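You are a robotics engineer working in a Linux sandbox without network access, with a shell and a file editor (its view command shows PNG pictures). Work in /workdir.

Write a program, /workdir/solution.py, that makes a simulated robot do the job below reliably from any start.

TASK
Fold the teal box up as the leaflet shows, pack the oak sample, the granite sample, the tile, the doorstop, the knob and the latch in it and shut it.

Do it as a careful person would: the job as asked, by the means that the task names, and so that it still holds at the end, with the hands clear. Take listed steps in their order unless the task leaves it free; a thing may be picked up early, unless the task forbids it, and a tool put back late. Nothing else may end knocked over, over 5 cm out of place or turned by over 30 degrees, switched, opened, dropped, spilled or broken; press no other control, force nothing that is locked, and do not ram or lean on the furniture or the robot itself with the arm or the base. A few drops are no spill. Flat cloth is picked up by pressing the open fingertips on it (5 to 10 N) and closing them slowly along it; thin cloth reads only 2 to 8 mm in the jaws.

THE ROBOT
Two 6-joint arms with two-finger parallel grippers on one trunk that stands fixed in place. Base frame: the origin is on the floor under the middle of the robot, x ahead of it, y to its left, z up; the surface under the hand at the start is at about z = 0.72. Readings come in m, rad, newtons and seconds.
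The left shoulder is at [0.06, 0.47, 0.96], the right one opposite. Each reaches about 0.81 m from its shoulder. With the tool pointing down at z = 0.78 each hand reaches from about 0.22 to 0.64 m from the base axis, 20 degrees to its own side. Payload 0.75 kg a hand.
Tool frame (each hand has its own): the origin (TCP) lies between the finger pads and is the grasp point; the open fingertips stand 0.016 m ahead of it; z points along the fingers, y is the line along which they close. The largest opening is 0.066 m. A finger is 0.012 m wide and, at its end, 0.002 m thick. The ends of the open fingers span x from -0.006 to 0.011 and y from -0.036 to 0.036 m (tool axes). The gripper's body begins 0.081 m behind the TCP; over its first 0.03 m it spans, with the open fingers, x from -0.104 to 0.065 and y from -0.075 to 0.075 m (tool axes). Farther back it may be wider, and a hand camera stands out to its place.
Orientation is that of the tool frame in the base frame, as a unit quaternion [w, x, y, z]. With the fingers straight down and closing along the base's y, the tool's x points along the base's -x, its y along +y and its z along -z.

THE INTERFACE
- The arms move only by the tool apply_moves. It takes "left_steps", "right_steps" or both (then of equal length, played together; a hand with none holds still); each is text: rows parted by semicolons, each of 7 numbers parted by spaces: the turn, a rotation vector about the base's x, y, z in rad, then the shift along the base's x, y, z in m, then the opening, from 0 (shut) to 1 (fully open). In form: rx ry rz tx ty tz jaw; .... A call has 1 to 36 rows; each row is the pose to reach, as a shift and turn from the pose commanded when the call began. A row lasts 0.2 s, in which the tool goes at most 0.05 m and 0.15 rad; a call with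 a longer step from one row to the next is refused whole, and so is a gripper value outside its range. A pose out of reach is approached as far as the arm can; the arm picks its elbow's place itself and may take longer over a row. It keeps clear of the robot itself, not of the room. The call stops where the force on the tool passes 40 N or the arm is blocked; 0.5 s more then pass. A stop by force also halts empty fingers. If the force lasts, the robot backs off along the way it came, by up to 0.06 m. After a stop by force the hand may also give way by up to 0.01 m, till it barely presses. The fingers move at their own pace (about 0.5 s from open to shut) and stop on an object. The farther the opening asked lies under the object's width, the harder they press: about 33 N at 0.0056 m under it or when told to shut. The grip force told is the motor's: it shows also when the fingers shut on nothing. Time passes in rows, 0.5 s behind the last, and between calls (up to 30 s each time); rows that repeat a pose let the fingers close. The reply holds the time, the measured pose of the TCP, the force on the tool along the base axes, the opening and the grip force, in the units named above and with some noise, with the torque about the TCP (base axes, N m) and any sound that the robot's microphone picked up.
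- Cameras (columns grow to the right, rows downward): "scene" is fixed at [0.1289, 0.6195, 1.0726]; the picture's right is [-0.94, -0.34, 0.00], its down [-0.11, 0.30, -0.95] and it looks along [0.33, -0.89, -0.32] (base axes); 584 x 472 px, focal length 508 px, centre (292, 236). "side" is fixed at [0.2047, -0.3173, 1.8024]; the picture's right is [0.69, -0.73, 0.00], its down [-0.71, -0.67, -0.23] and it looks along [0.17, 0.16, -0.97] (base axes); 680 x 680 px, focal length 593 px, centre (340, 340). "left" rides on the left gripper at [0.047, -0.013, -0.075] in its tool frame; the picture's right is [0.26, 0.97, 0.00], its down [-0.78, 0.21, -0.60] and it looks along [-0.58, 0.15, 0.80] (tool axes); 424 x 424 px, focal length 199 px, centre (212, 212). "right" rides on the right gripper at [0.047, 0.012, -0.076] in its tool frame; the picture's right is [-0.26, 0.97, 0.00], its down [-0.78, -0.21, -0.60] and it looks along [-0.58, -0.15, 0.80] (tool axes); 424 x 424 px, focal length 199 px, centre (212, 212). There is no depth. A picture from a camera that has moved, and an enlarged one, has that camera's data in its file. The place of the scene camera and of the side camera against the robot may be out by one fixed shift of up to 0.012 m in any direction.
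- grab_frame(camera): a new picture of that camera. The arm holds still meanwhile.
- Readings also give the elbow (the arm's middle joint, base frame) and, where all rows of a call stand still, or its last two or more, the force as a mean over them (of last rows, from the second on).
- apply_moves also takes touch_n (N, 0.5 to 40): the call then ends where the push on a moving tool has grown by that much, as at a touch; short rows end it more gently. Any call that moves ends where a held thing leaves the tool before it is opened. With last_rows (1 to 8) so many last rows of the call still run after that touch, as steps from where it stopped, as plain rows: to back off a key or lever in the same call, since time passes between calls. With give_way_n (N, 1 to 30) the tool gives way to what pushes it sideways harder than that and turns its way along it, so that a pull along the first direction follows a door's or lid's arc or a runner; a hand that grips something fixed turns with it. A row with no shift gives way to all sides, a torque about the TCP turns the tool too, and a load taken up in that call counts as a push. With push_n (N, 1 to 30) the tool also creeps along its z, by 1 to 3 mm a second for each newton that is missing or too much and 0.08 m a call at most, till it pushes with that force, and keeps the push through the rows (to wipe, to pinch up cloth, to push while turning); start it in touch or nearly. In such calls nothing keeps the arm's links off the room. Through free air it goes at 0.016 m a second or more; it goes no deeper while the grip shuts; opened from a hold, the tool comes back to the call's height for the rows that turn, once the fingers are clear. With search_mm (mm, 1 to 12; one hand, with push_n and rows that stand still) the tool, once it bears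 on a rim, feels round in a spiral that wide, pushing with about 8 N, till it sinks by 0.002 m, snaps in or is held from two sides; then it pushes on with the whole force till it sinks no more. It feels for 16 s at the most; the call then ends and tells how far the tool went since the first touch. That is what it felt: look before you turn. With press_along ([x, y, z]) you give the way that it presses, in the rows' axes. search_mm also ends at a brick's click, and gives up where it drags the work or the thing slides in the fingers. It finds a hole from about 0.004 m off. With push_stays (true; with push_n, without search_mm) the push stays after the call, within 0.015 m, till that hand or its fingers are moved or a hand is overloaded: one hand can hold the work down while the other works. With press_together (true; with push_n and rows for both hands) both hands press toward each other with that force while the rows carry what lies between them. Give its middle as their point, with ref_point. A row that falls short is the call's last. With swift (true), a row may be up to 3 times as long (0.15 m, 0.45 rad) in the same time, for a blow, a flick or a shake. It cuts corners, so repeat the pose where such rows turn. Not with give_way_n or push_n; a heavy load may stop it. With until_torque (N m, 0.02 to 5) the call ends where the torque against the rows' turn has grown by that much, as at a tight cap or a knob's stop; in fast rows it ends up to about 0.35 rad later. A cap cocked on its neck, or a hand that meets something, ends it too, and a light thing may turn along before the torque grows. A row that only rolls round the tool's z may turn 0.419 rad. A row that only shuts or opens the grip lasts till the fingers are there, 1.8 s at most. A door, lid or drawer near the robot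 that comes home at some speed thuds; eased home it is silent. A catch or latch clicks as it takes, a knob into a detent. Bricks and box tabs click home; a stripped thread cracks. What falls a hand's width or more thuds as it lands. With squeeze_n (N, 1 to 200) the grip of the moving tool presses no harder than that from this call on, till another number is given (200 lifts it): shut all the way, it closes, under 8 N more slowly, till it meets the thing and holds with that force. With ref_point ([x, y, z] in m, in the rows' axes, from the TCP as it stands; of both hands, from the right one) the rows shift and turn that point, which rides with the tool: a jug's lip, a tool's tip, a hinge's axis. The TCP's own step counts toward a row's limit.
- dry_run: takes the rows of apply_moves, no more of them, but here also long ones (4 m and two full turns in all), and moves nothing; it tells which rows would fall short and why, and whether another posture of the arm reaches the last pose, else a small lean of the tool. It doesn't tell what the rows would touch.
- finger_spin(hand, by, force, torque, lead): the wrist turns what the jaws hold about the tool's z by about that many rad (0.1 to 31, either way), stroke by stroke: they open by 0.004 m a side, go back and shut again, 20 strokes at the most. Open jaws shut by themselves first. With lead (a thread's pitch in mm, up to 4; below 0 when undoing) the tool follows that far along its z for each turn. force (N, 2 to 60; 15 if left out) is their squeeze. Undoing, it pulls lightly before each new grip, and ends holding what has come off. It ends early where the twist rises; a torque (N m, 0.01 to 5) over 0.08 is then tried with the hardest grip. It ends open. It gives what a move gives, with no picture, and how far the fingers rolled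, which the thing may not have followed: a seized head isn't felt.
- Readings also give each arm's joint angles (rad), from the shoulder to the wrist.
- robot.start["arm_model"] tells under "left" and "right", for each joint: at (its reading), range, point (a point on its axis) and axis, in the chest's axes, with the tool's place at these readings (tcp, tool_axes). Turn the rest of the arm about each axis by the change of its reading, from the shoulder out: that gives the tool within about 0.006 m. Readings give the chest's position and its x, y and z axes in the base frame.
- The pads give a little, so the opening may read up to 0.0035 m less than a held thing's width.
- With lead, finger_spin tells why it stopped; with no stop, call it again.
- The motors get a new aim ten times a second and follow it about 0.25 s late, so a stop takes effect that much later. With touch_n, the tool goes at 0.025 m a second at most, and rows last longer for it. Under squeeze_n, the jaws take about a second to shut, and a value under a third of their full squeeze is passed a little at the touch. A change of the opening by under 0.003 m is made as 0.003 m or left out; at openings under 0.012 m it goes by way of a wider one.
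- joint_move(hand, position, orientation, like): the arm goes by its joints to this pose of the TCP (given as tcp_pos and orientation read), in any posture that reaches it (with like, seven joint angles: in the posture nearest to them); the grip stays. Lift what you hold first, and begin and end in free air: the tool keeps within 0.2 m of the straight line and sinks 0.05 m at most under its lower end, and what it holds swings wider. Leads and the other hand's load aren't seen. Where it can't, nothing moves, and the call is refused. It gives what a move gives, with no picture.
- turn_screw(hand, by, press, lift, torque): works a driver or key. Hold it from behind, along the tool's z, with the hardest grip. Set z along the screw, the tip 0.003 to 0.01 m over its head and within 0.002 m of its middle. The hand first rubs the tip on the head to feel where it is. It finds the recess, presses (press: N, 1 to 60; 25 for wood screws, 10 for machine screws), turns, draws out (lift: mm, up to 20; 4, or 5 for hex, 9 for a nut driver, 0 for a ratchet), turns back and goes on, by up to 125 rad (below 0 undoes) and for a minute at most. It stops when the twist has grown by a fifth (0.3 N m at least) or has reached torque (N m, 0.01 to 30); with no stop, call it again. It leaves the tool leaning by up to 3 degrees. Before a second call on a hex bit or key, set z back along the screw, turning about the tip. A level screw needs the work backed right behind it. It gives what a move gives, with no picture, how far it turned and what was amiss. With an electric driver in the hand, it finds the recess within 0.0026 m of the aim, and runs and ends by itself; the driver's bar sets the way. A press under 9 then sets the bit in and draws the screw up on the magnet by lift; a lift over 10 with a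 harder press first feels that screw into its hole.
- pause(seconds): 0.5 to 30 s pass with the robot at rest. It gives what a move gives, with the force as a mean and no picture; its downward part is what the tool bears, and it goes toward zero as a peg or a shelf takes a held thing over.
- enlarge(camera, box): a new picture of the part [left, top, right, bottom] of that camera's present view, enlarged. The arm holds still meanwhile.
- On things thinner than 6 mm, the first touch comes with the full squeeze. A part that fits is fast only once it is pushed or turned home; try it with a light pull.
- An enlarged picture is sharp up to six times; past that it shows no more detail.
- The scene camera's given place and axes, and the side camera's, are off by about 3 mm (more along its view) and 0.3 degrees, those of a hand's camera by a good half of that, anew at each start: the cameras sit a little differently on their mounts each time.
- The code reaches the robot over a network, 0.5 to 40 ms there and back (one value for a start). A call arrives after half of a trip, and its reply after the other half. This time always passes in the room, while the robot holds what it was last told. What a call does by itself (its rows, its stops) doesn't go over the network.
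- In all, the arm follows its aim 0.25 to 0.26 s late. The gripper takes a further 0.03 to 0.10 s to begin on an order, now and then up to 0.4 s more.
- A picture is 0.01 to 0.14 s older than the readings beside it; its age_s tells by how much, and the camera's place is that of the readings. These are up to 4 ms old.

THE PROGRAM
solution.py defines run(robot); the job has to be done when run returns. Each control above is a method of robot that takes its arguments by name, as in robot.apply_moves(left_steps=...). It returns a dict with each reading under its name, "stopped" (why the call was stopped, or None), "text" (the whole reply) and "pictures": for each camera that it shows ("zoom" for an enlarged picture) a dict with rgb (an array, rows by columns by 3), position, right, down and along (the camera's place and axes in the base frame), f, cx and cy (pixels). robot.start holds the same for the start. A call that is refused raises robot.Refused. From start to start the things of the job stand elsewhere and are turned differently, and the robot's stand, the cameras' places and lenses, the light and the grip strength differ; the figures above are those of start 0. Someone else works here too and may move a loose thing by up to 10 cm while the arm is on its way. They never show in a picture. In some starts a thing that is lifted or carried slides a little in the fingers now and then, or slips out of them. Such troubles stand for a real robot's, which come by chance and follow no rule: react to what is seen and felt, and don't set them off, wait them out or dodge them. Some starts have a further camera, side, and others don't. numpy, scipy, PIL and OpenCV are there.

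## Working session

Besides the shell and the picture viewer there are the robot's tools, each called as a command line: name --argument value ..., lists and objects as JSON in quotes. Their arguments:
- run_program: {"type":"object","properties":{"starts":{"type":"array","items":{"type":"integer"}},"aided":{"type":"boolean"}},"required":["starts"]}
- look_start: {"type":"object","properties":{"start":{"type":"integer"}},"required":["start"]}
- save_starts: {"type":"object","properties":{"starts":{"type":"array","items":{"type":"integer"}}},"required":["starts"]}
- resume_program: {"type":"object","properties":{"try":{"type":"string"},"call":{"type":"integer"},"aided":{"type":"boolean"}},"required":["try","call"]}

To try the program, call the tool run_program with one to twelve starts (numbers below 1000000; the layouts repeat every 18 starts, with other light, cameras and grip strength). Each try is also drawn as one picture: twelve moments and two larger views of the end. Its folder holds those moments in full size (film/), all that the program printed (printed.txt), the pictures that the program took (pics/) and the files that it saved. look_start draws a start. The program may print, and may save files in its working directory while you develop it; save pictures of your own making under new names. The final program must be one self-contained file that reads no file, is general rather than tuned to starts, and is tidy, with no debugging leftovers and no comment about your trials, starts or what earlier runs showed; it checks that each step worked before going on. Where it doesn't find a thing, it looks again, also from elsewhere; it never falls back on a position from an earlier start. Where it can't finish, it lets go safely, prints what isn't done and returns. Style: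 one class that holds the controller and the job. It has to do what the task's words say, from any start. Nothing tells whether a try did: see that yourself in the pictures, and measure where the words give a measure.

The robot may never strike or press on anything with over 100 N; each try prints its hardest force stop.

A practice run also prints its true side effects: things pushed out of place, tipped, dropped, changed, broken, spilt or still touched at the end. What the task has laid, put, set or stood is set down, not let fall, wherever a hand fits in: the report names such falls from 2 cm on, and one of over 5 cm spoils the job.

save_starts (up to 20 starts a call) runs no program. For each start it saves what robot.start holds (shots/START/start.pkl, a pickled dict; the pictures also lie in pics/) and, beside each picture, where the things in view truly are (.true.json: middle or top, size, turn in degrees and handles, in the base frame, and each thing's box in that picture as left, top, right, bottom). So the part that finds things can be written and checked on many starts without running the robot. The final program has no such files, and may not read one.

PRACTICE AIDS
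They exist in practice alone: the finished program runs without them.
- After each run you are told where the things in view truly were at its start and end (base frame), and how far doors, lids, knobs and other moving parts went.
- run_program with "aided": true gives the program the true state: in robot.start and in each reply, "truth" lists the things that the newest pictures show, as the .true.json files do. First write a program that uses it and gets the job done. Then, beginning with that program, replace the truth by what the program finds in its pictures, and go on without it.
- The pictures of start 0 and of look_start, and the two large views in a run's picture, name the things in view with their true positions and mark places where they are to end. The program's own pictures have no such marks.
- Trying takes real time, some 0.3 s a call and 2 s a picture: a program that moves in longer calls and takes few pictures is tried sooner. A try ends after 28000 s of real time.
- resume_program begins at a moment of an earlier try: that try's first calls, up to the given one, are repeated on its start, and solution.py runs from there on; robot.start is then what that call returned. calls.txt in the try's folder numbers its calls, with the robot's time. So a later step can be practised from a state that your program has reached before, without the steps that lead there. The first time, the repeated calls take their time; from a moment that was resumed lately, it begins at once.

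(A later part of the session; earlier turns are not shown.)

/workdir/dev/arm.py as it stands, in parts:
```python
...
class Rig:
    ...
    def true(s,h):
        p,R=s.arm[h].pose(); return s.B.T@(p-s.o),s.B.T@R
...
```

```bash
cd /workdir/dev; cat vis0.py; cat e15.py e16.py; cat st6.py | cut -c1-300; cat off.py mk last
```

```text
import cv2
THICK=0.003
def mirror(poly): return [(-x,y) for x,y in poly][::-1]
def sym(half): return half+mirror(half)
def _panels():
    P={'floor':(None,None,None,sym([(96.5,-101.5),(96.5,101.5)])),
       'front':('floor',(0,101.5),(0,1),sym([(96.5,101.5),(98,107),(98,150.5)])),
       'rim':('front',(0,150.5),(0,1),sym([(93.8,150.5),(93.8,157.3)])),
       'inner':('rim',(0,157.3),(0,1),sym([(93.8,157.3),(91,203.5),(71,203.5),(69,206.3),(38,206.3),(36,203.5)])),
       'back':('floor',(0,-101.5),(0,-1),sym([(96.3,-151),(96.3,-101.5)])),
       'lid':('back',(0,-151),(0,-1),sym([(92.5,-344),(92.5,-151)])),
       'tuck':('lid',(0,-343),(0,-1),sym([(75.5,-385),(86,-343)]))}
    half={'side':('floor',(96.5,0),(1,0),[(96.5,-99),(145.5,-99),(145.5,99),(96.5,99)]),
          'fear':('side',(0,98.2),(0,1),[(100,98.2),(143.7,98.2),(143.7,136.5),(134.5,157),(100,157)]),
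          'bear':('side',(0,-98.2),(0,-1),[(100,-155),(134.3,-155),(143.5,-135.5),(143.5,-98.2),(100,-98.2)]),
          'wing':('lid',(91,0),(1,0),[(91,-337.5),(133,-321.5),(133,-202),(122,-181),(114,-170.5),(107,-164),(100,-160),(91,-157.5)])}
    for n,(par,h,d,poly) in half.items():
        for s,k in(('+',1),('-',-1)):
            P[n+s]=(par+s if par=='side' else par,(k*h[0],h[1]),(k*d[0],d[1]),poly if k>0 else mirror(poly))
    return {n:(par,h and A(h[0],h[1],THICK*500)/1000,d and A(d[1],-d[0],0),np.array(poly)/1000) for n,(par,h,d,poly) in P.items()}
PANELS=_panels()
def frames(ang):
    F={}
    for n,(par,h,ax,_) in PANELS.items():
        if par is None: F[n]=(np.eye(3),np.zeros(3)); continue
        R=rv(ax*np.radians(ang.get(n,0.))); Rp,tp=F[par]
        F[n]=(Rp@R,tp+Rp@(h-R@h))
    return F
def _samples(step=0.004):
    pts=[];tan=[];own=[]
    for i,(n,(_,_,_,poly)) in enumerate(PANELS.items()):
        for a,b in zip(poly,np.roll(poly,-1,0)):
            L=np.linalg.norm(b-a)
            if L<0.006: continue
            k=max(1,int(L/step)-1)
            for t in (np.arange(k)+1)/(k+1):
                for z in(0,THICK):
                    pts.append([*(a+t*(b-a)),z]);tan.append([*(b-a)/L,0]);own.append(i)
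    return np.array(pts),np.array(tan),np.array(own)
EDGE,EDGE_DIR,EDGE_OF=_samples()
class Cam:
    def __init__(s,pic):
        s.rgb=pic['rgb']; s.p=np.array(pic['position'],float); s.f=pic['f']; s.c=A(pic['cx'],pic['cy'])-.5
        s.R=Rot.from_matrix(np.array([pic['right'],pic['down'],pic['along']],float).T).as_matrix()
    def moved(s,d,about):
        import copy; o=copy.copy(s); Q=rv(d[3:]); o.R=Q@s.R; o.p=about+d[:3]+Q@(s.p-about); return o
    def proj(s,P):
        q=(P-s.p)@s.R
        return s.c+s.f*q[...,:2]/np.maximum(q[...,2:],1e-3),q[...,2]
    def ray(s,uv):
        uv=np.asarray(uv,float); return np.concatenate([(uv-s.c)/s.f,np.ones(uv.shape[:-1]+(1,))],-1)@s.R.T
    def on_plane(s,uv,z):
        d=s.ray(uv); return s.p+d*((z-s.p[2])/d[...,2])[...,None]
def world_frames(pose,ang):
    B=rz(pose[2]); o=A(pose[0],pose[1],.72)
    return [(B@R,o+B@t) for R,t in frames(ang).values()]
def place(F,P,own):
    R=np.array([f[0] for f in F]); t=np.array([f[1] for f in F])
    return np.einsum('nij,nj->ni',R[own],P)+t[own]
def inside(poly,q):
    a=poly[:,None,:]; b=np.roll(poly,-1,0)[:,None,:]
    with np.errstate(divide='ignore',invalid='ignore'):
        x=a[...,0]+(q[:,1]-a[...,1])*(b[...,0]-a[...,0])/(b[...,1]-a[...,1])
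    return (((a[...,1]>q[:,1])!=(b[...,1]>q[:,1]))&(q[:,0]<x)).sum(0)%2==1
def hits(F,o,d):
    """depth of the nearest panel along rays o+t d, and which"""
    best=np.full(len(d),np.inf); who=np.full(len(d),-1)
    for i,((R,t),pan) in enumerate(zip(F,PANELS.values())):
        ol=(o-t)@R; dl=d@R
        for z in(0,THICK):
            with np.errstate(divide='ignore',invalid='ignore'): k=(z-ol[2])/dl[:,2]
            m=(k>0)&(k<best); 
            if m.any():
                m[m]=inside(pan[3],ol[:2]+k[m,None]*dl[m,:2]); best[m]=k[m]; who[m]=i
    return best,who
def sample(img,uv): return cv2.remap(img,uv[...,0].astype('f'),uv[...,1].astype('f'),cv2.INTER_LINEAR,borderMode=cv2.BORDER_REPLICATE)
def tealness(rgb):
    f=cv2.GaussianBlur(rgb.astype('f'),(0,0),.7)
    return (f[...,1]-f[...,0])/(f[...,1]+f[...,0]+20),f
def outline(cam,F):
    P=place(F,EDGE,EDGE_OF); uv,z=cam.proj(P)
    u2,_=cam.proj(place(F,EDGE+1e-4*EDGE_DIR,EDGE_OF)); t=u2-uv; t/=np.linalg.norm(t,axis=1,keepdims=True)+1e-12
    n=t[:,::-1]*[1,-1]
    H,W=cam.rgb.shape[:2]
    ok=(z>.02)&(uv>3).all(1)&(uv[:,0]<W-4)&(uv[:,1]<H-4)
    idx=np.flatnonzero(ok); uv=uv[idx]; n=n[idx]
    a=hits(F,cam.p,cam.ray(uv+.05*n))[1]>=0; b=hits(F,cam.p,cam.ray(uv-.05*n))[1]>=0
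    n[a]*=-1; k=a!=b
    idx,uv,n=idx[k],uv[k],n[k]
    # top and bottom edge of one place: keep the outer
    d=np.full(len(EDGE),np.nan); full,_=cam.proj(P)
    k=((uv-full[idx^1])*n).sum(1)>=0
    idx,uv,n=idx[k],uv[k],n[k]
    k=np.ones(len(idx),bool)
    for o in(1.5,3.5): k&=hits(F,cam.p,cam.ray(uv+o*n))[1]<0
    return idx[k],uv[k],n[k]
def match(cam,F,reach):
    if not hasattr(cam,'teal'): cam.teal,cam.img=tealness(cam.rgb)
    idx,uv,n=outline(cam,F)
    if not len(idx): return idx,uv,n
    s=np.arange(-reach-3,reach+3.01,.5); line=uv[:,None]+s[:,None]*n[:,None]
    T=sample(cam.teal,line); C=sample(cam.img,line)
    G=C[...,1]-C[...,0]; V=C.max(-1); wood=(C[...,0]-C[...,2])/(C[...,0]+C[...,2]+20)
    k=5
    score=(G[:,k-2:-k-2]-G[:,k+2:len(s)-k+2])*(T[:,:-2*k]>.12)*(T[:,2*k:]<.03)*((V[:,2*k:]>55)|(wood[:,2*k:]>.2))
    score=score*np.exp(-.5*(s[k:-k]/reach)**2)
    j=score.argmax(1); good=score.max(1)>6; j=j+k; r=np.arange(len(j))
    win=G[r[:,None],j[:,None]+np.arange(-k,k+1)]; dg=np.maximum(win[:,:-1]-win[:,1:],0)**2
    off=s[j]+(dg*(np.arange(-k,k)+.5)*.5).sum(1)/(dg.sum(1)+1e-9)
    return idx[good],(uv+off[:,None]*n)[good],n[good]
def fit(cams,abouts,pose,ang,free={},pose_sd=(1e-5,1e-5,1e-3),cam_sd=(.01,3.),reaches=(25,15,8,5,3,2,2)):
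    names=list(free); nc=len(cams)
    for c in cams:
        if not hasattr(c,'teal'): c.teal,c.img=tealness(c.rgb)
    sd=np.concatenate([pose_sd,[free[n] for n in names]]+[[cam_sd[0]]*3+[np.radians(cam_sd[1])]*3]*nc)
    x=np.zeros(len(sd)); m=3+len(names)
    def unpack(x):
        y=x*sd; a=dict(ang)
        for n,v in zip(names,y[3:m]): a[n]=a.get(n,0)+v
        return np.array(pose)+y[:3],a,[c.moved(y[m+6*i:m+6*i+6],abouts[i]) for i,c in enumerate(cams)]
    for reach in reaches:
        p,a,cs=unpack(x); F=world_frames(p,a); M=[match(c,F,reach) for c in cs]
        def res(x):
            p,a,cs=unpack(x); F=world_frames(p,a)
            return np.concatenate([((c.proj(place(F,EDGE[i],EDGE_OF[i]))[0]-uv)*n).sum(1) for c,(i,uv,n) in zip(cs,M)])
        r=res(x); J=np.array([(res(x+1e-3*e)-r)/1e-3 for e in np.eye(len(x))]).T; dx=np.zeros(len(x))
        for _ in range(6):
            w=1/(1+((r+J@dx)/(reach*.3))**2)/(1+reach*.3)**2
            Hs=J.T@(w[:,None]*J)+np.eye(len(x)); dx=-np.linalg.solve(Hs,J.T@(w*r)+x)
        x=x+dx
    r=res(x); p,a,cs=unpack(x)
    return dict(pose=p,ang=a,cams=cs,d=(x*sd)[m:].reshape(-1,6),n=int((abs(r)<1).sum()),N=len(r),rms=float(np.sqrt(np.mean(np.minimum(r**2,4)))) if len(r) else 9,M=M,r=r,sd=np.sqrt(np.diag(np.linalg.inv(Hs)))*sd)
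def draw(cam,pose,ang,M=None,k=2):
    im=cv2.resize(cam.rgb,None,fx=k,fy=k,interpolation=cv2.INTER_CUBIC); F=world_frames(pose,ang)
    P=place(F,EDGE,EDGE_OF); uv,z=cam.proj(P); d=P-cam.p; vis=(hits(F,cam.p,d)[0]>.995)&(z>.02)
    for u in uv[vis]:
        if abs(u).max()<3000: cv2.circle(im,tuple(np.round((u+.5)*k-.5).astype(int)),0,(255,0,0),-1)
    if M is not None:
        for u in M[1]: cv2.circle(im,tuple(np.round((u+.5)*k-.5).astype(int)),1,(255,255,0),-1)
    return im
def run(robot):
    b=rig6(robot); a=b.arm['right']
    R0=DOWN   # tool y = +Y ; back ear: k=+1 is the inner finger
    def P(t,w,y=-95,z=3,x=-117,wg=62): 
        p,R,_=at((x,y,z),rx(-t)@R0,wg/1e3,1); return p,R,w/1e3
    t0=-2.4
    b.move(right=[P(t0,65.9,z=60,wg=63),P(t0,65.9,z=7,wg=63)],fix=2)
    b.move(right=P(t0,65.9,wg=63),press=17,rows=4); b.rep('z')
    b.move(right=P(t0,0),squeeze_n=7); b.rep('sq w%.1f'%(a.width*1e3))
    for t in(15,30,48):
        b.move(right=P(t,0,wg=a.width*1e3),w=.04); b.rep('t%.1f w%.1f'%(t,a.width*1e3))
    b.move(right=P(t,65.9),press=0,squeeze_n=200); b.rep('open')
    b.move(right=P(t,65.9,z=40)); b.rep('up'); rebox(b)
    def F(th,r,w,x=-121,off=0,dz=0):
        d=A(0,-np.cos(np.radians(th)),np.sin(np.radians(th))); n=A(0,d[2],-d[1])
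        return at(A(x,-98.2,1.5+dz)+r*d+off*n,rx(90-th)@DOWN,w/1e3)
    b.move(right=[F(38,110,30,dz=20),F(38,80,30,off=-8)],fix=1); b.rep('out')
    b.move(right=F(38,25,30,off=0),v=.015); b.rep('in')
    b.move(right=F(38,20,0),rows=4); b.rep('grip w%.1f'%(a.width*1e3))
    last=38
    for th in(60,90,120,135,90):
        b.move(right=[F(t,20,0) for t in np.linspace(last,th,5)[1:]]); b.rep('th%d w%.1f'%(th,a.width*1e3)); last=th
    b.move(right=F(70,20,0)); b.rep('70')
    for dz in(10,20,40,70):
        b.move(right=F(70,20,0,dz=dz)); b.rep('lift%d'%dz,cam='scene'); print({t['name'][9:]:t['now'] for t in b.r['truth'] if 'now' in t})
    b.move(right=F(70,20,0)); b.rep('down')
    b.move(right=F(70,20,30)); b.rep('open')
    b.move(right=F(70,90,30)); b.rep('off')
def run(robot):
    b=again(robot); a=b.arm['right']; b.setbox(.441,-.148,11); b.rep('start')
    def about(pose,H,R): p,Q,w=pose; H=np.array(H)/1e3; return H+R@(p-H),R@Q,w
    def E(th,r,w,ea=68):
        d=A(0,-np.cos(np.radians(ea)),np.sin(np.radians(ea)))
        return about(at(A(-122,-98.2,1.5)+r*d,rx(90-ea)@rz(90)@DOWN,w/1e3),(-96.5,0,1.5),ry(th))
    b.move(right=[E(0,120,62),E(0,70,62)],fix=1); b.rep('out')
    b.move(right=E(0,7,62),v=.02); b.rep('in')
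    b.move(right=E(0,7,0),squeeze_n=25); b.rep('grip w%.1f'%(a.width*1e3))
    last=0
    for th in(15,30,45,55):
        b.move(right=[E(t,7,0) for t in np.linspace(last,th,3)[1:]]); b.rep('th%d w%.1f'%(th,a.width*1e3)); last=th
    b.move(right=[E(t,7,0) for t in(45,35,25)]); b.rep('back')
    b.move(right=E(25,7,56),squeeze_n=200); b.rep('open')
    b.move(right=E(25,90,56)); b.rep('off'); rebox(b)
    def F(th,r,w,y=0,off=0,dz=0):
        d=A(-np.cos(np.radians(th)),0,np.sin(np.radians(th))); n=A(d[2],0,-d[0])
        return at(A(-96.5,y,1.5+dz)+r*d+off*n,ry(th-90)@rz(90)@DOWN,w/1e3)
    b.move(right=[F(70,140,30),F(42,110,30,dz=20),F(42,70,30,off=-8)],fix=1); b.rep('out')
    b.move(right=F(42,22,24,off=0),v=.015); b.rep('in')
    b.move(right=F(42,17,0),rows=4); b.rep('grip w%.1f'%(a.width*1e3))
    last=42
    for th in(60,75,90,105,120,135):
        b.move(right=[F(t,17,0) for t in np.linspace(last,th,3)[1:]]); b.rep('th%d w%.1f'%(th,a.width*1e3)); last=th
    b.move(right=[F(t,17,0) for t in np.linspace(last,68,8)[1:]]); b.rep('back')
    b.move(right=F(68,17,24)); b.rep('open')
    b.move(right=F(68,90,24)); b.rep('off')
START6=b'\x80\x04\x95\xe0\x0c\x00\x00\x00\x00\x00\x00}\x94(\x8c\tarm_model\x94}\x94(\x8c\x04left\x94}\x94(\x8c\x02at\x94]\x94(G?\xdcHj\xd2\xdc\xb1FG?\xca\x8aq\xdei\xadCG\x00\x00\x00\x00\x00\x00\x00\x00G?\xf8\x95"\xa6\xf3\xf50G?a\x1f\x0c4\xc1\xa8\xacG?\xf6\xa1laR*oG?\xdc\x12\x05\xbc\x01\xa3ne\x8c\x05
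import json,glob,sys,os
from PIL import Image
exec(open('/workdir/dev/lib0.py').read()); exec(open('/workdir/dev/vis0.py').read())
def loadpic(f):
    j=json.load(open(f[:-4]+'.json')); j['rgb']=np.array(Image.open(f).convert('RGB')); return j
def grid(ims,cols,out):
    H=max(i.shape[0] for i in ims); W=max(i.shape[1] for i in ims)
    ims=[np.pad(i,((0,H-i.shape[0]),(0,W-i.shape[1]),(0,0))) for i in ims]; ims+=[ims[0]*0]*(-len(ims)%cols)
    Image.fromarray(np.vstack([np.hstack(ims[i:i+cols]) for i in range(0,len(ims),cols)])).save(out)
exec(open('/workdir/dev/kin0.py').read())
#!/bin/bash
cd /workdir/dev; cat "$@" > ../solution.py; python3 -m py_compile ../solution.py
#!/bin/bash
cat $(ls -d /workdir/runs/* | tail -1)/printed.txt | cut -c1-${1:-190}
```

View /workdir/start0/pics/000_scene.png

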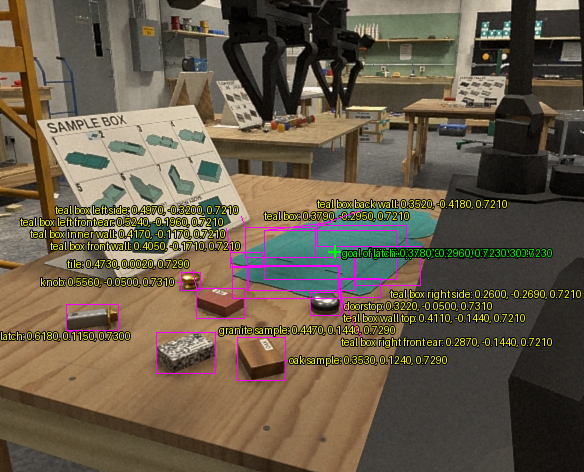

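View /workdir/start0/pics/000_side.png

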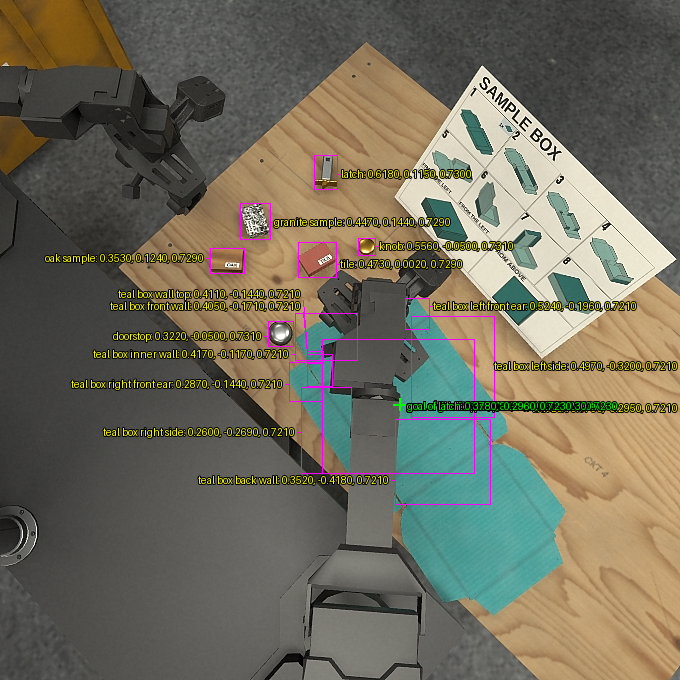

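```bash
cd /workdir; ls v | head -50; ls runs/025_start6 runs/025_start6/pics runs/025_start6/film; cat runs/025_start6/printed.txt | cut -c1-220; cat runs/026_start6/printed.txt | cut -c1-220
```

```text
a.png
blank.png
m_scene0.png
m_scene1.png
m_side0.png
m_side1.png
runs/025_start6:
calls.txt
film
film.png
pics
printed.txt
solution.py

runs/025_start6/film:
00_0s.png
01_6s.png
02_12s.png
03_21s.png
04_27s.png
05_33s.png
06_33s.png
07_35s.png
08_36s.png
09_37s.png
10_37s.png
11_41s.png

runs/025_start6/pics:
000_left.json
000_left.png
000_right.json
000_right.png
000_scene.json
000_scene.png
000_side.json
000_side.png
028_scene.json
028_scene.png
030_scene.json
030_scene.png
032_scene.json
032_scene.png
034_scene.json
034_scene.png
[z] r tips [[-118.3, -160.3, 0.3], [-118.8, -94.5, 3.1]] e=[-1.5 -0.9  0. ] F=[-4. -2. 23.] g=0.1 {}[([0.0, 0.0, 2.0], 0, 0)]
[sq w59.9] r tips [[-118.1, -154.6, 0.6], [-118.6, -94.8, 3.0]] e=[-1.3  1.3  0.1] F=[-6. -2. 24.] g=9.4 {}[([0.0, 0.0, 2.0], 0, 0)]
[t15.0 w59.1] r tips [[-118.2, -151.3, 17.9], [-118.7, -94.1, 3.1]] e=[-1.4  1.1 -0.2] F=[-4. -3. 22.] g=6.7 {'right back ear': 18.5}[([0.0, 0.0, 2.0], 0, 0)]
[t30.0 w55.6] r tips [[-119.2, -144.5, 30.7], [-119.3, -96.0, 3.4]] e=[-2.1  0.2 -0.7] F=[-2. -2. 20.] g=4.7 {'right back ear': 32.8}[([0.0, 0.0, 2.0], 0, 0)]
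[t48.0 w53.2] r tips [[-119.7, -133.3, 42.7], [-119.6, -97.2, 3.6]] e=[-2.3 -1.8 -0.4] F=[-0. -3. 24.] g=5.6 {'right back ear': 49.6}[([0.0, 0.0, 2.0], 0, 0)]
[open] r tips [[-118.5, -139.8, 51.7], [-118.7, -96.0, 3.3]] e=[-1.4 -2.2  1.5] F=[2. 2. 0.] g=0.2 {'right back ear': 19.9}[([-0.0, 3.0, 2.0], 1, 0)]
[up] r tips [[-116.4, -139.0, 85.7], [-116.6, -95.0, 36.7]] e=[ 0.6 -1.3 -1.9] F=[ 4.  4. -4.] g=0.1 {'right back ear': 19.9, 'right side': -2.5, 'back wall': -1.4, 'lid': -0.4}[([1.0, 5.0, 38.0], 1, 4)]
[out] r tips [[-119.7, -176.1, 30.9], [-119.8, -157.5, 54.5]] e=[ 1.2 -0.6 -1.7] F=[ 1. -1.  1.] g=0.1 {'right back ear': 19.7, 'right side': 1.0}[([-3.0, 2.0, 2.0], 0, 0)]
[in] r tips [[-119.7, -128.4, 4.6], [-119.8, -109.8, 28.2]] e=[ 1.2 -1.1 -0.4] F=[ 1. -1.  2.] g=0.3 {'right back ear': 20.5, 'right side': 1.0, 'right front ear': 1.2}[([-3.0, 3.0, 2.0], 0, 0)]
[grip w2.2] r tips [[-119.0, -116.9, 14.8], [-119.0, -115.5, 16.6]] e=[ 1.9 -2.3  1.8] F=[-4. -4. 13.] g=33.1 {'right back ear': 34.5}[([-2.0, 5.0, 2.0], 0, 0)]
[th60 w1.9] r tips [[-117.4, -108.4, 23.6], [-117.4, -106.8, 24.6]] e=[3.5 0.5 5.2] F=[ 1. -1.  8.] g=33.2 {'right back ear': 57.9, 'right front ear': 1.2}[([-1.0, 6.0, 2.0], 0, 0)]
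[th90 w1.9] r tips [[-117.6, -93.5, 28.1], [-117.6, -91.6, 28.1]] e=[3.1 5.4 6.7] F=[-6. -1. 20.] g=33.2 {'right back ear': 89.1, 'right front ear': 1.2}[([-1.0, 6.0, 2.0], 0, 0)]
[th120 w1.9] r tips [[-118.1, -79.4, 24.7], [-118.1, -77.8, 23.7]] e=[2.5 9.5 5.5] F=[-1.  2. 14.] g=32.9 {'right back ear': 119.6, 'right front ear': 1.2}[([-1.0, 6.0, 2.0], 0, 0)]
[th135 w1.9] r tips [[-119.8, -78.5, 19.8], [-119.8, -77.2, 18.4]] e=[0.9 6.1 3.6] F=[-2.  2. 11.] g=33.2 {'right back ear': 135.3, 'right front ear': 1.2}[([-2.0, 0.0, 2.0], 0, 0)]
[th90 w1.9] r tips [[-118.4, -98.0, 28.5], [-118.4, -96.1, 28.5]] e=[2.4 1.1 7. ] F=[-2. -0. 12.] g=32.7 {'right back ear': 90.3, 'right side': 0.3, 'right front ear': 1.2}[([-2.0, 0.0, 2.0], 0, 0)]
[70] r tips [[-115.5, -107.8, 26.3], [-115.5, -106.0, 26.9]] e=[ 5.3 -1.9  6.3] F=[-4. -4. 21.] g=32.8 {'right back ear': 69.2, 'right front ear': 1.2, 'left side': 0.3}[([-0.0, 3.0, 2.0], 0, 0)]
[lift10] r tips [[-121.0, -107.4, 29.6], [-121.0, -105.6, 30.3]] e=[ 0.  -1.5 -0.4] F=[ 4. -0. -5.] g=32.8 {'right back ear': 69.6, 'right side': 0.5, 'back wall': -0.3, 'right front ear': 1.2, 'left side': 0.3}[([-5.0, 
{'right back ear': 69.6, 'right side': 0.5, 'back wall': -0.3, 'right lid wing': 0.0, 'lid': -0.0, 'left back ear': 0.2, 'right front ear': 1.2, 'left side': 0.3}
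[lift20] r tips [[-121.0, -107.2, 38.6], [-120.9, -105.5, 39.3]] e=[ 0.  -1.3 -1.3] F=[ 4.  1. -4.] g=32.5 {'right back ear': 69.1, 'right side': -1.0, 'back wall': -1.5, 'lid': -0.6, 'right front ear': 1.2, 'left side':
{'right back ear': 69.1, 'right side': -1.0, 'back wall': -1.5, 'right lid wing': 0.0, 'lid': -0.6, 'left back ear': 0.2, 'right front ear': 1.2, 'left side': 0.3}
[lift40] r tips [[-122.6, -106.8, 56.7], [-122.6, -105.0, 57.4]] e=[-1.5 -0.8 -3.2] F=[ 0. -1. -5.] g=32.5 {'right back ear': 67.1, 'right side': -2.4, 'back wall': -2.5, 'lid': -1.3, 'right front ear': 1.2, 'left side':
{'right back ear': 67.1, 'right side': -2.4, 'back wall': -2.5, 'right lid wing': 0.0, 'lid': -1.3, 'left back ear': 0.2, 'right front ear': 1.2, 'left side': 0.3}
[lift70] r tips [[-124.6, -106.4, 88.0], [-124.5, -104.6, 88.6]] e=[-3.4 -0.5 -2. ] F=[ 0.  1. -4.] g=32.7 {'right back ear': 61.1, 'back wall': -2.5, 'right side': -2.7, 'lid': -1.4, 'right front ear': 1.2}[([-10.0, 1.0
{'right back ear': 61.1, 'back wall': -2.5, 'right side': -2.7, 'right lid wing': 0.0, 'lid': -1.4, 'left back ear': 0.2, 'right front ear': 1.2, 'left lid wing': -0.0}
[down] r tips [[-120.4, -107.1, 26.0], [-120.4, -105.4, 26.7]] e=[ 0.6 -1.3  6. ] F=[-10.  -5.  26.] g=33.0 {'right back ear': 68.6, 'right front ear': 1.2, 'left side': 0.3}[([-5.0, 4.0, 2.0], 0, 0)]
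[open] r tips [[-120.5, -121.8, 13.8], [-120.3, -93.6, 24.0]] e=[ 0.5 -2.6 -1.4] F=[-2. -1.  1.] g=0.1 {'right back ear': 68.2, 'right front ear': 1.2, 'left side': 0.3}[([-5.0, 4.0, 2.0], 0, 0)]
[off] r tips [[-121.4, -144.0, 80.5], [-121.4, -115.8, 90.6]] e=[-0.4 -0.8 -0.5] F=[ 2.  0. -3.] g=0.2 {'right back ear': 68.2}[([-5.0, 4.0, 2.0], 0, 0)]
[start] r tips [[-123.9, -149.4, 90.8], [-123.5, -121.1, 100.7]] e=[0. 0. 0.] F=[-0. -0. -3.] g=0.1 {'right back ear': 68.2}[([0.0, 0.0, 2.0], 0, 0)]
[out] r tips [[-90.3, -124.3, 67.5], [-153.2, -124.4, 67.3]] e=[0.2 0.1 1. ] F=[ 1. -0.  3.] g=0.1 {'right back ear': 68.2, 'right front ear': 1.2}[([0.0, 0.0, 2.0], 0, 0)]
[in] r tips [[-89.8, -99.5, 9.4], [-152.7, -99.8, 9.2]] e=[0.8 1.1 1.3] F=[-3. -1.  3.] g=0.1 {'right back ear': 68.2, 'right front ear': 1.2}[([0.0, 0.0, 2.0], 0, 0)]
[grip w42.4] r tips [[-99.3, -99.2, 8.6], [-141.7, -99.3, 8.4]] e=[1.4 1.5 0.5] F=[-2. -0.  3.] g=22.4 {'right back ear': 68.1, 'right front ear': 1.2}[([-1.0, -1.0, 2.0], 0, 0)]
[th15 w42.4] r tips [[-96.9, -100.1, 10.0], [-137.9, -100.3, 20.6]] e=[1.9 0.6 1. ] F=[-4. -1.  3.] g=23.1 {'right back ear': 68.1, 'right side': 14.5, 'right front ear': 1.2}[([-1.0, -1.0, 2.0], 1, 0)]
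[th30 w42.4] r tips [[-95.1, -100.9, 9.9], [-132.1, -101.2, 30.6]] e=[ 1.6 -0.3  0.5] F=[-4.  0.  2.] g=22.2 {'right back ear': 67.8, 'right side': 29.2, 'right front ear': 1.2, 'left side': 0.3}[([-2.0, -2.0, 2.0], 1, 0
[th45 w42.4] r tips [[-93.1, -100.9, 9.5], [-123.6, -101.2, 39.0]] e=[ 1.5 -0.2  0.3] F=[-5. -0.  3.] g=22.7 {'right back ear': 67.9, 'right side': 44.1, 'right front ear': 1.2, 'left side': 0.4}[([-2.0, -2.0, 2.0], 1, 0
[th55 w42.4] r tips [[-92.3, -100.4, 9.2], [-117.0, -100.6, 43.6]] e=[1.1 0.3 0.4] F=[-5. -1.  3.] g=21.9 {'right back ear': 67.6, 'right side': 54.2, 'right front ear': 1.2, 'left side': 0.4}[([-2.0, -1.0, 2.0], 1, 0)]
[back] r tips [[-96.5, -101.0, 9.3], [-134.9, -101.2, 27.1]] e=[ 1.1 -0.3  0. ] F=[ 5.  1. -4.] g=22.2 {'right back ear': 67.9, 'right side': 24.9, 'right front ear': 1.2, 'left side': 0.4}[([-2.0, -2.0, 2.0], 1, 0)]
[open] r tips [[-90.0, -100.9, 6.6], [-141.3, -101.0, 30.2]] e=[ 1.2 -0.2  0.3] F=[ 5. -1. -3.] g=0.1 {'right back ear': 67.8, 'right side': 24.3, 'right front ear': 1.2, 'left side': 0.4}[([-2.0, -2.0, 2.0], 1, 0)]
[off] r tips [[-58.5, -132.2, 75.2], [-109.6, -132.0, 99.1]] e=[ 0.3 -0.2 -0.8] F=[ 0. -0. -3.] g=0.1 {'right back ear': 67.8, 'right side': 24.3, 'left side': 0.4}[([-2.0, -2.0, 2.0], 1, 0)]
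[out] r tips [[-159.8, 0.1, 111.3], [-182.1, 0.0, 90.9]] e=[-16.1   0.1  59.7] F=[-1. -2.  2.] g=0.1 {'right side': 24.3, 'right back ear': 67.8, 'right front ear': 1.2}[([0.0, 0.0, 2.0], 0, 0)]
[in] r tips [[-159.8, -0.2, 111.1], [-182.0, -0.3, 90.7]] e=[-57.   -0.2  85.7] F=[-1. -2.  1.] g=0.0 {'right side': 24.3, 'right back ear': 67.8, 'right front ear': 1.2}[([0.0, 0.0, 2.0], 0, 0)]
[grip w6.5] r tips [[-167.8, 0.3, 103.7], [-172.5, 0.4, 99.3]] e=[-60.    0.3  89.6] F=[-1. -0.  1.] g=0.0 {'right side': 24.3, 'right back ear': 67.8, 'right front ear': 1.2}[([0.0, 0.0, 2.0], 0, 0)]
[th60 w0.0] r tips [[-164.3, -3.0, 107.3], [-164.3, -3.0, 107.3]] e=[-58.2  -2.9  91.6] F=[ 1.  1. -3.] g=25.9 {'right side': 24.3, 'right back ear': 67.8, 'right front ear': 1.2}[([0.0, 0.0, 2.0], 0, 0)]
[th75 w0.0] r tips [[-162.6, -6.9, 104.6], [-162.6, -6.9, 104.6]] e=[-60.3  -6.6  87. ] F=[-3. -2. -0.] g=25.5 {'right side': 24.3, 'right back ear': 67.8, 'right front ear': 1.2}[([0.0, 0.0, 2.0], 0, 0)]
[th90 w0.0] r tips [[-159.2, -7.0, 106.7], [-159.2, -7.0, 106.7]] e=[-61.4  -6.9  88.1] F=[-3. -3.  0.] g=25.5 {'right side': 24.3, 'right back ear': 67.8, 'right front ear': 1.2}[([0.0, 0.0, 2.0], 0, 0)]
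[th105 w0.0] r tips [[-155.6, -6.3, 106.3], [-155.6, -6.3, 106.3]] e=[-62.1  -6.2  87.9] F=[-5. -3.  0.] g=25.6 {'right side': 24.3, 'right back ear': 67.8, 'right front ear': 1.2}[([0.0, 0.0, 2.0], 0, 0)]
[th120 w0.0] r tips [[-151.2, -6.6, 104.3], [-151.2, -6.6, 104.3]] e=[-62.   -6.5  87.3] F=[-5. -2.  0.] g=25.7 {'right side': 24.3, 'right back ear': 67.8, 'right front ear': 1.2}[([0.0, 0.0, 2.0], 0, 0)]
[th135 w0.0] r tips [[-148.0, -7.2, 102.8], [-148.0, -7.2, 102.8]] e=[-62.5  -7.2  88.2] F=[-6. -3.  1.] g=25.9 {'right side': 24.3, 'right back ear': 67.8, 'right front ear': 1.2}[([0.0, 0.0, 2.0], 0, 0)]
[back] r tips [[-167.1, -2.6, 108.6], [-167.1, -2.6, 108.6]] e=[-62.9  -2.5  91.8] F=[ 4.  3. -2.] g=25.9 {'right side': 24.3, 'right back ear': 67.8, 'right front ear': 1.2}[([0.0, 0.0, 2.0], 0, 0)]
[open] r tips [[-156.5, -3.3, 111.7], [-179.5, -3.5, 104.9]] e=[-63.8  -3.2  91.5] F=[-0. -2. -0.] g=0.1 {'right side': 24.3, 'right back ear': 67.8, 'right front ear': 1.2}[([0.0, 0.0, 2.0], 0, 0)]
[off] r tips [[-186.3, -9.9, 175.1], [-209.3, -9.9, 168.2]] e=[-66.3  -9.5  87.1] F=[ 1.  0. -3.] g=0.1 {'right side': 24.3, 'right back ear': 67.8, 'right front ear': 1.2}[([0.0, 0.0, 2.0], 0, 0)]
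```

```bash
cd /workdir; ls runs; ls runs/001*/pics runs/002*/pics | head -60; cat dev/mont.py; cat dev/ws.py
```

```text
002_start0
004_start6
005_start24
005_start6
006_start8
007_start6
008_start6
009_start6
010_start6
011_start13
011_start6
012_start13
012_start6
013_start6
014_start6
015_start6
016_start6
017_start6
018_start6
019_start6
020_start6
021_start6
022_start6
023_start6
024_start6
025_start6
026_start6
027_start6
028_start6
runs/002_start0/pics:
000_left.json
000_left.png
000_right.json
000_right.png
000_scene.json
000_scene.png
000_side.json
000_side.png
001_zoom.json
001_zoom.png
002_zoom.json
002_zoom.png
003_zoom.json
003_zoom.png
004_zoom.json
004_zoom.png
005_zoom.json
005_zoom.png
006_zoom.json
006_zoom.png
007_zoom.json
007_zoom.png
008_zoom.json
008_zoom.png
009_zoom.json
009_zoom.png
import sys,cv2,numpy as np
out,cols,w=sys.argv[1],int(sys.argv[2]),int(sys.argv[3])
ims=[]
for f in sys.argv[4:]:
    im=cv2.imread(f); im=cv2.resize(im,(w,int(im.shape[0]*w/im.shape[1])),interpolation=cv2.INTER_AREA if w<im.shape[1] else cv2.INTER_CUBIC)
    cv2.putText(im,f.split('/')[-1][:-4],(4,16),0,.5,(0,255,255),1); ims.append(im)
rows=[]
for i in range(0,len(ims),cols):
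    r=ims[i:i+cols]; H=max(x.shape[0] for x in r)
    r=[np.pad(x,((0,H-x.shape[0]),(0,0),(0,0))) for x in r]+[np.zeros((H,w,3),np.uint8)]*(cols-len(r))
    rows.append(np.hstack(r))
cv2.imwrite(out,np.vstack(rows))
exec(open('off.py').read())
s0=pickle.load(open('../shots/6/start.pkl','rb'))
K=Kin(s0,'right'); print(K.pt,K.ax,K.at)
def ok(h,K,p,R):
    best=None
    d=p[:2]-K.pt[0][:2]; 
    for seed in([K.at[0],.6,1.2,0,1.4,0],):
        q=np.array(seed,float); p0,R0=K.fk(q); dr=logR(R@R0.T)
        for t in(.25,.5,.75,1): q,e=K.ik(p0+t*(p-p0),rv(t*dr)@R0,q)
        if e<1e-3 and (q[:5]>K.lim[:5,0]+.03).all() and (q[:5]<K.lim[:5,1]-.03).all() and q[2]>.15: return True
    return False
for h in('right','left'):
    K=Kin(s0,h)
    for name,f in(('lean to +x',lambda t:ry(t)),('lean to +y',lambda t:rx(-t))):
        print(h,name,'  rows y, cols x=.25...55: min..max lean')
        for y in ((-.4,-.3,-.2,-.1,0,.1) if h=='right' else (-.3,-.2,-.1,0,.1)):
            o='%5.2f '%y
            for x in(.25,.3,.35,.4,.45,.5,.55):
                g=[t for t in range(-60,61,10) if ok(h,K,A(x,y,.723)-(f(t)@DOWN)[:,2]*.015,f(t)@DOWN)]
                o+=' %4d..%-4d'%(min(g),max(g)) if g else '     --    '
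            if name in('lean to +x','lean to +y'): print(o)
        if name=='lean to +y': breakls: cannot access 'runs/001*/pics': No such file or directory
```

View /workdir/runs/025_start6/film.png

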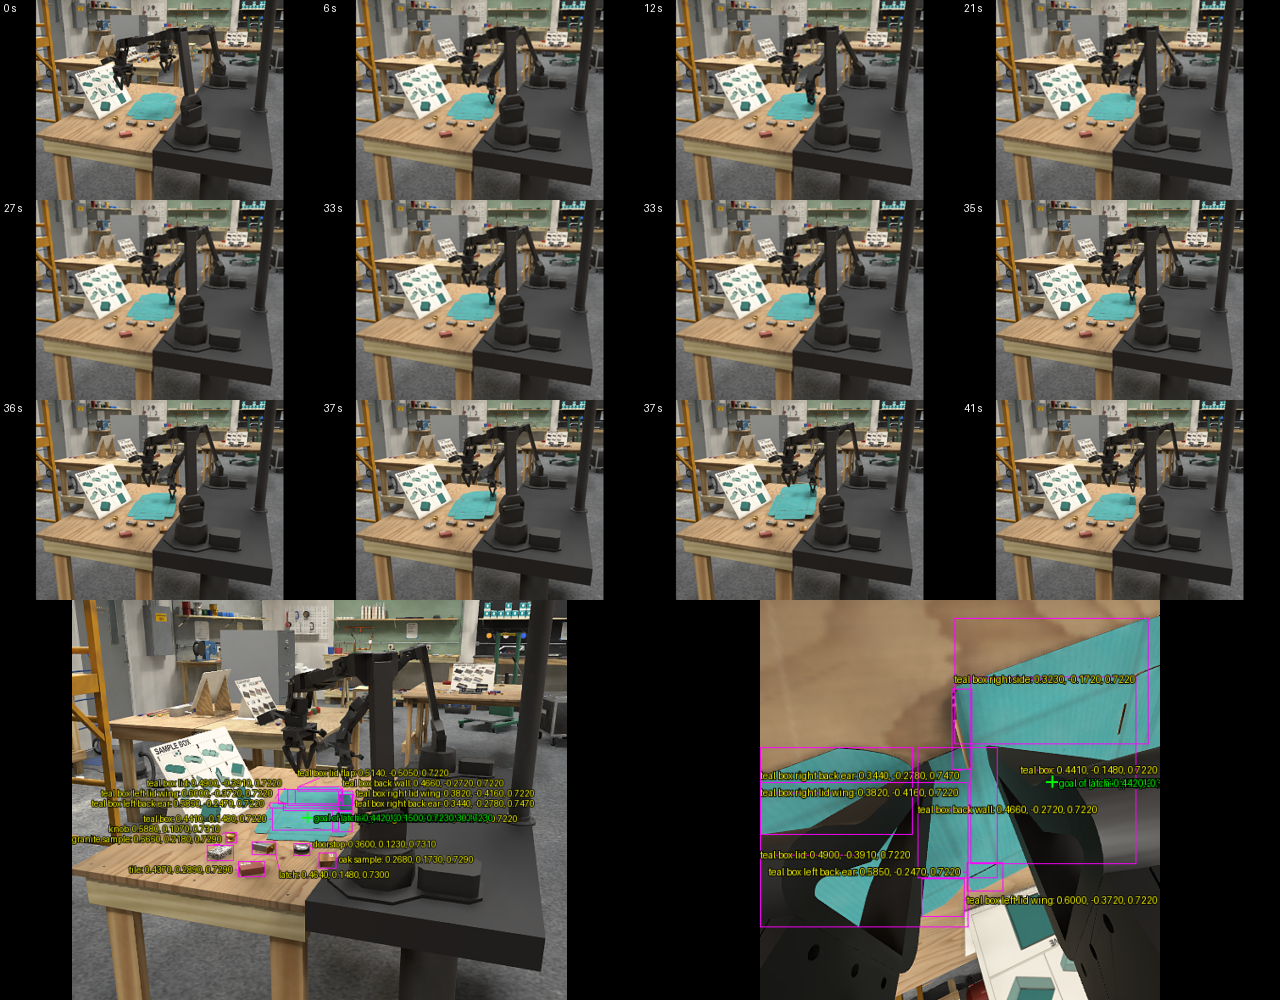

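```bash
cd /workdir; python3 dev/mont.py v/a.png 3 520 runs/002_start0/pics/00[1-9]_zoom.png
```

```text
(no output)
```

View /workdir/v/a.png

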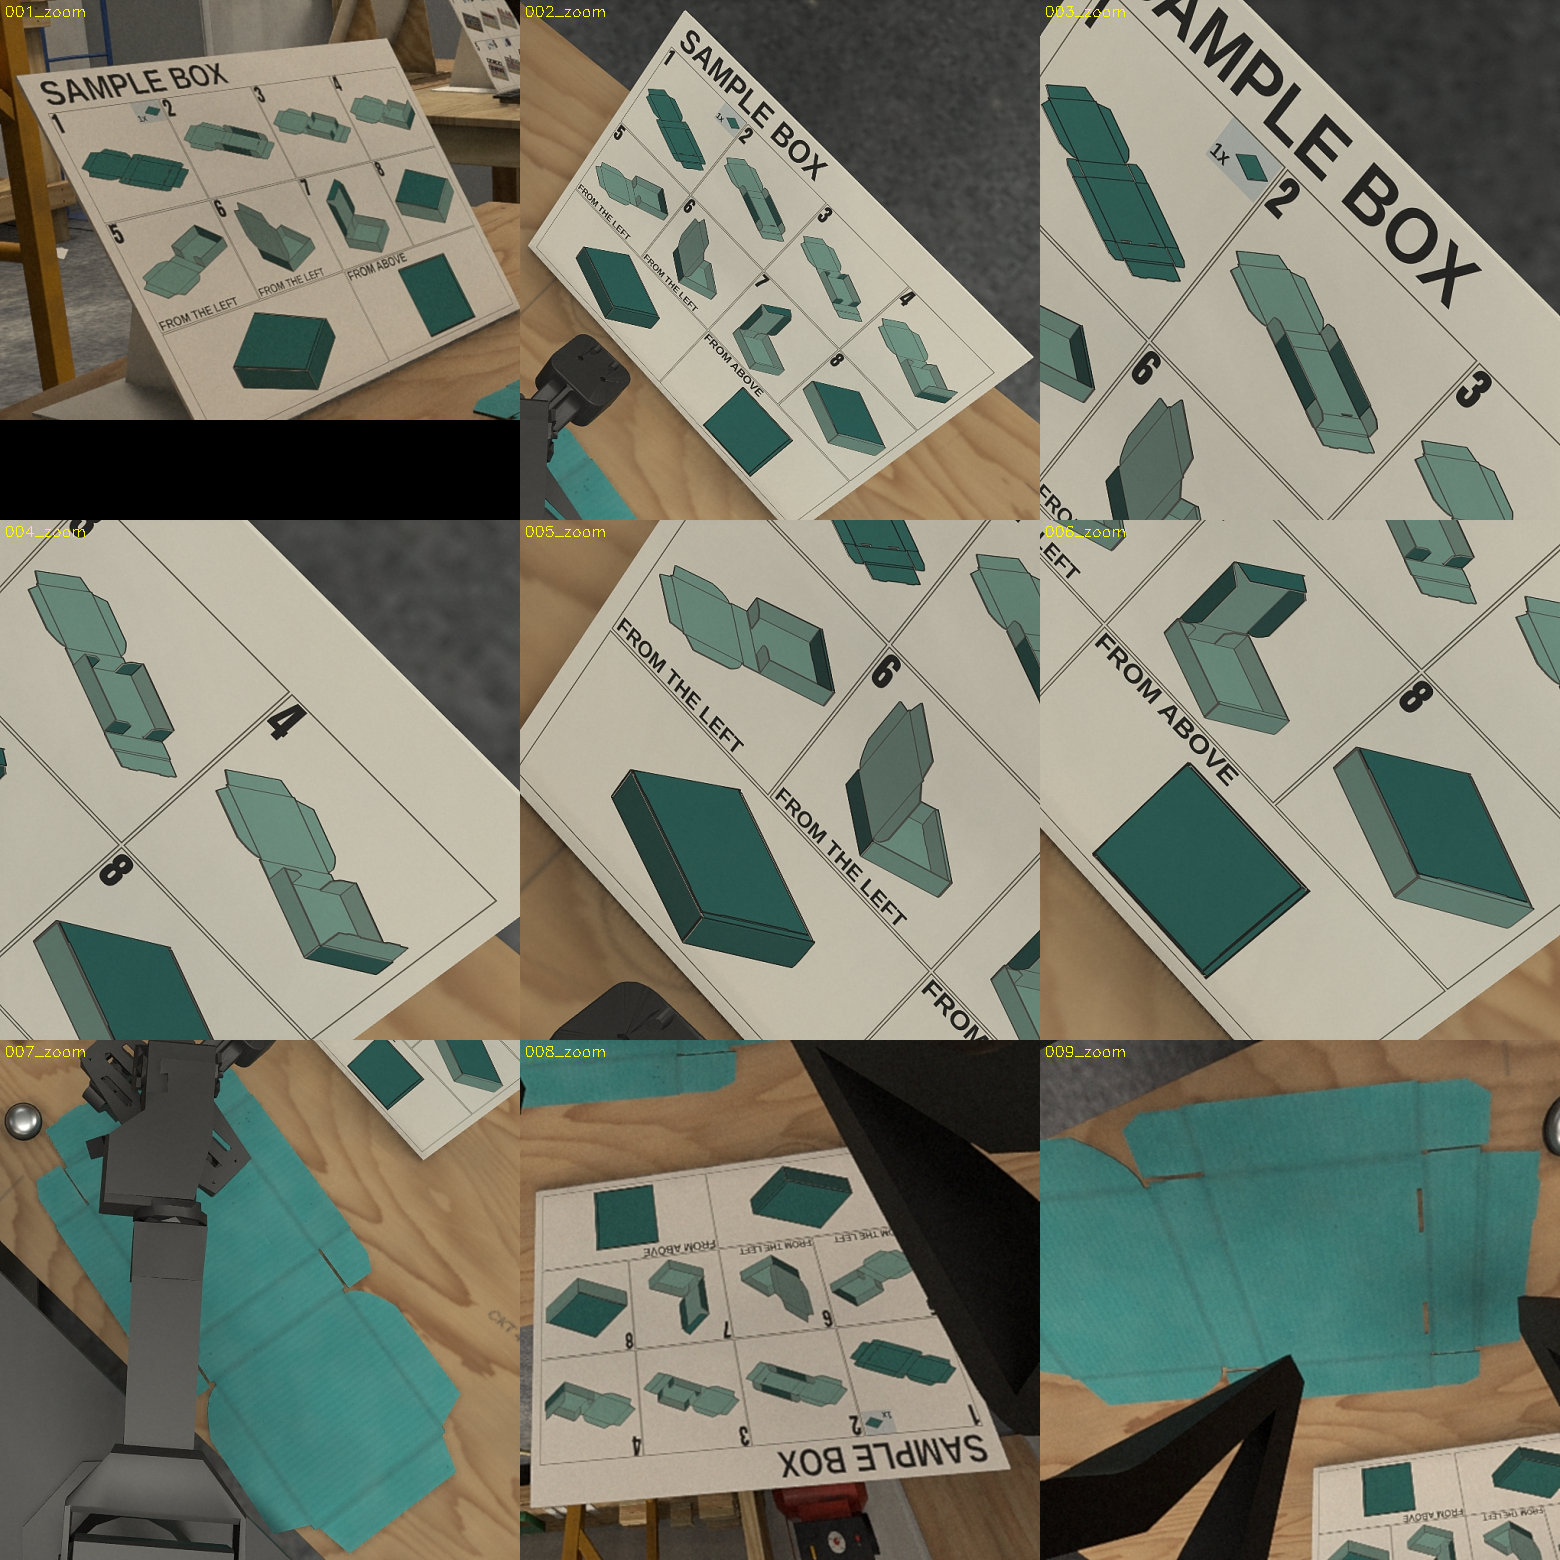

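```bash
cd /workdir/dev; cat lay.py items.py | head -60; python3 - <<'E'
import json
T=json.load(open('/workdir/shots/6/pics/000_side.true.json')) if 0 else None
import glob
f=sorted(glob.glob('/workdir/shots/6/**/*.true.json',recursive=True)); print(f)
for t in json.load(open(f[-1])): print(t)
E
python3 lay.py
```

```text
exec(open('off.py').read())
ims=[]
for st in range(18):
    s=pickle.load(open(f'../shots/{st}/start.pkl','rb')); c=Cam(s['pictures']['side']); k=.0032
    X,Y=np.meshgrid(np.arange(.85,.05,-k),np.arange(.5,-.8,-k),indexing='ij')
    uv,_=c.proj(np.stack([X,Y,X*0+.72],-1)); im=cv2.remap(c.rgb,uv[...,0].astype('f'),uv[...,1].astype('f'),cv2.INTER_LINEAR)
    px=lambda x,y:(int((.5-y)/k),int((.85-x)/k))
    for x in(.2,.4,.6): cv2.line(im,px(x,.5),px(x,-.8),(255,255,255),1)
    for y in(0,-.4): cv2.line(im,px(.85,y),px(0,y),(255,255,255),1)
    cv2.putText(im,str(st),(3,20),0,.7,(255,255,0),2); ims.append(im)
    L=[t for f in glob.glob(f'../shots/{st}/pics/*.true.json') for t in json.load(open(f))['things'] if 'leaflet' in t['name']]
    if L: print(st,L[0]['centre'],L[0]['size'],L[0]['yaw'])
grid(ims,3,'../v/a.png')
exec(open('off.py').read())
for st in range(18):
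    T={}
    for f in glob.glob(f'../shots/{st}/pics/*.true.json'):
        for t in json.load(open(f))['things']: T[t['name']]=t
    L=sorted([(t['centre'][1],t['centre'][0],n[:2]) for n,t in T.items() if n in('oak sample','granite sample','tile','doorstop','knob','latch')])
    b=T['teal box']
    print(st,'box %.2f %.2f %d |'%(*b['centre'][:2],(b['yaw']+360)%360-180),' '.join('%s(%.2f,%.2f)'%(n,x,y) for y,x,n in L))
['/workdir/shots/6/pics/000_left.true.json', '/workdir/shots/6/pics/000_right.true.json', '/workdir/shots/6/pics/000_scene.true.json', '/workdir/shots/6/pics/000_side.true.json']
time_s
things
4 [0.637, -0.347, 0.853] [0.42, 0.193, 0.265] -91.0
```

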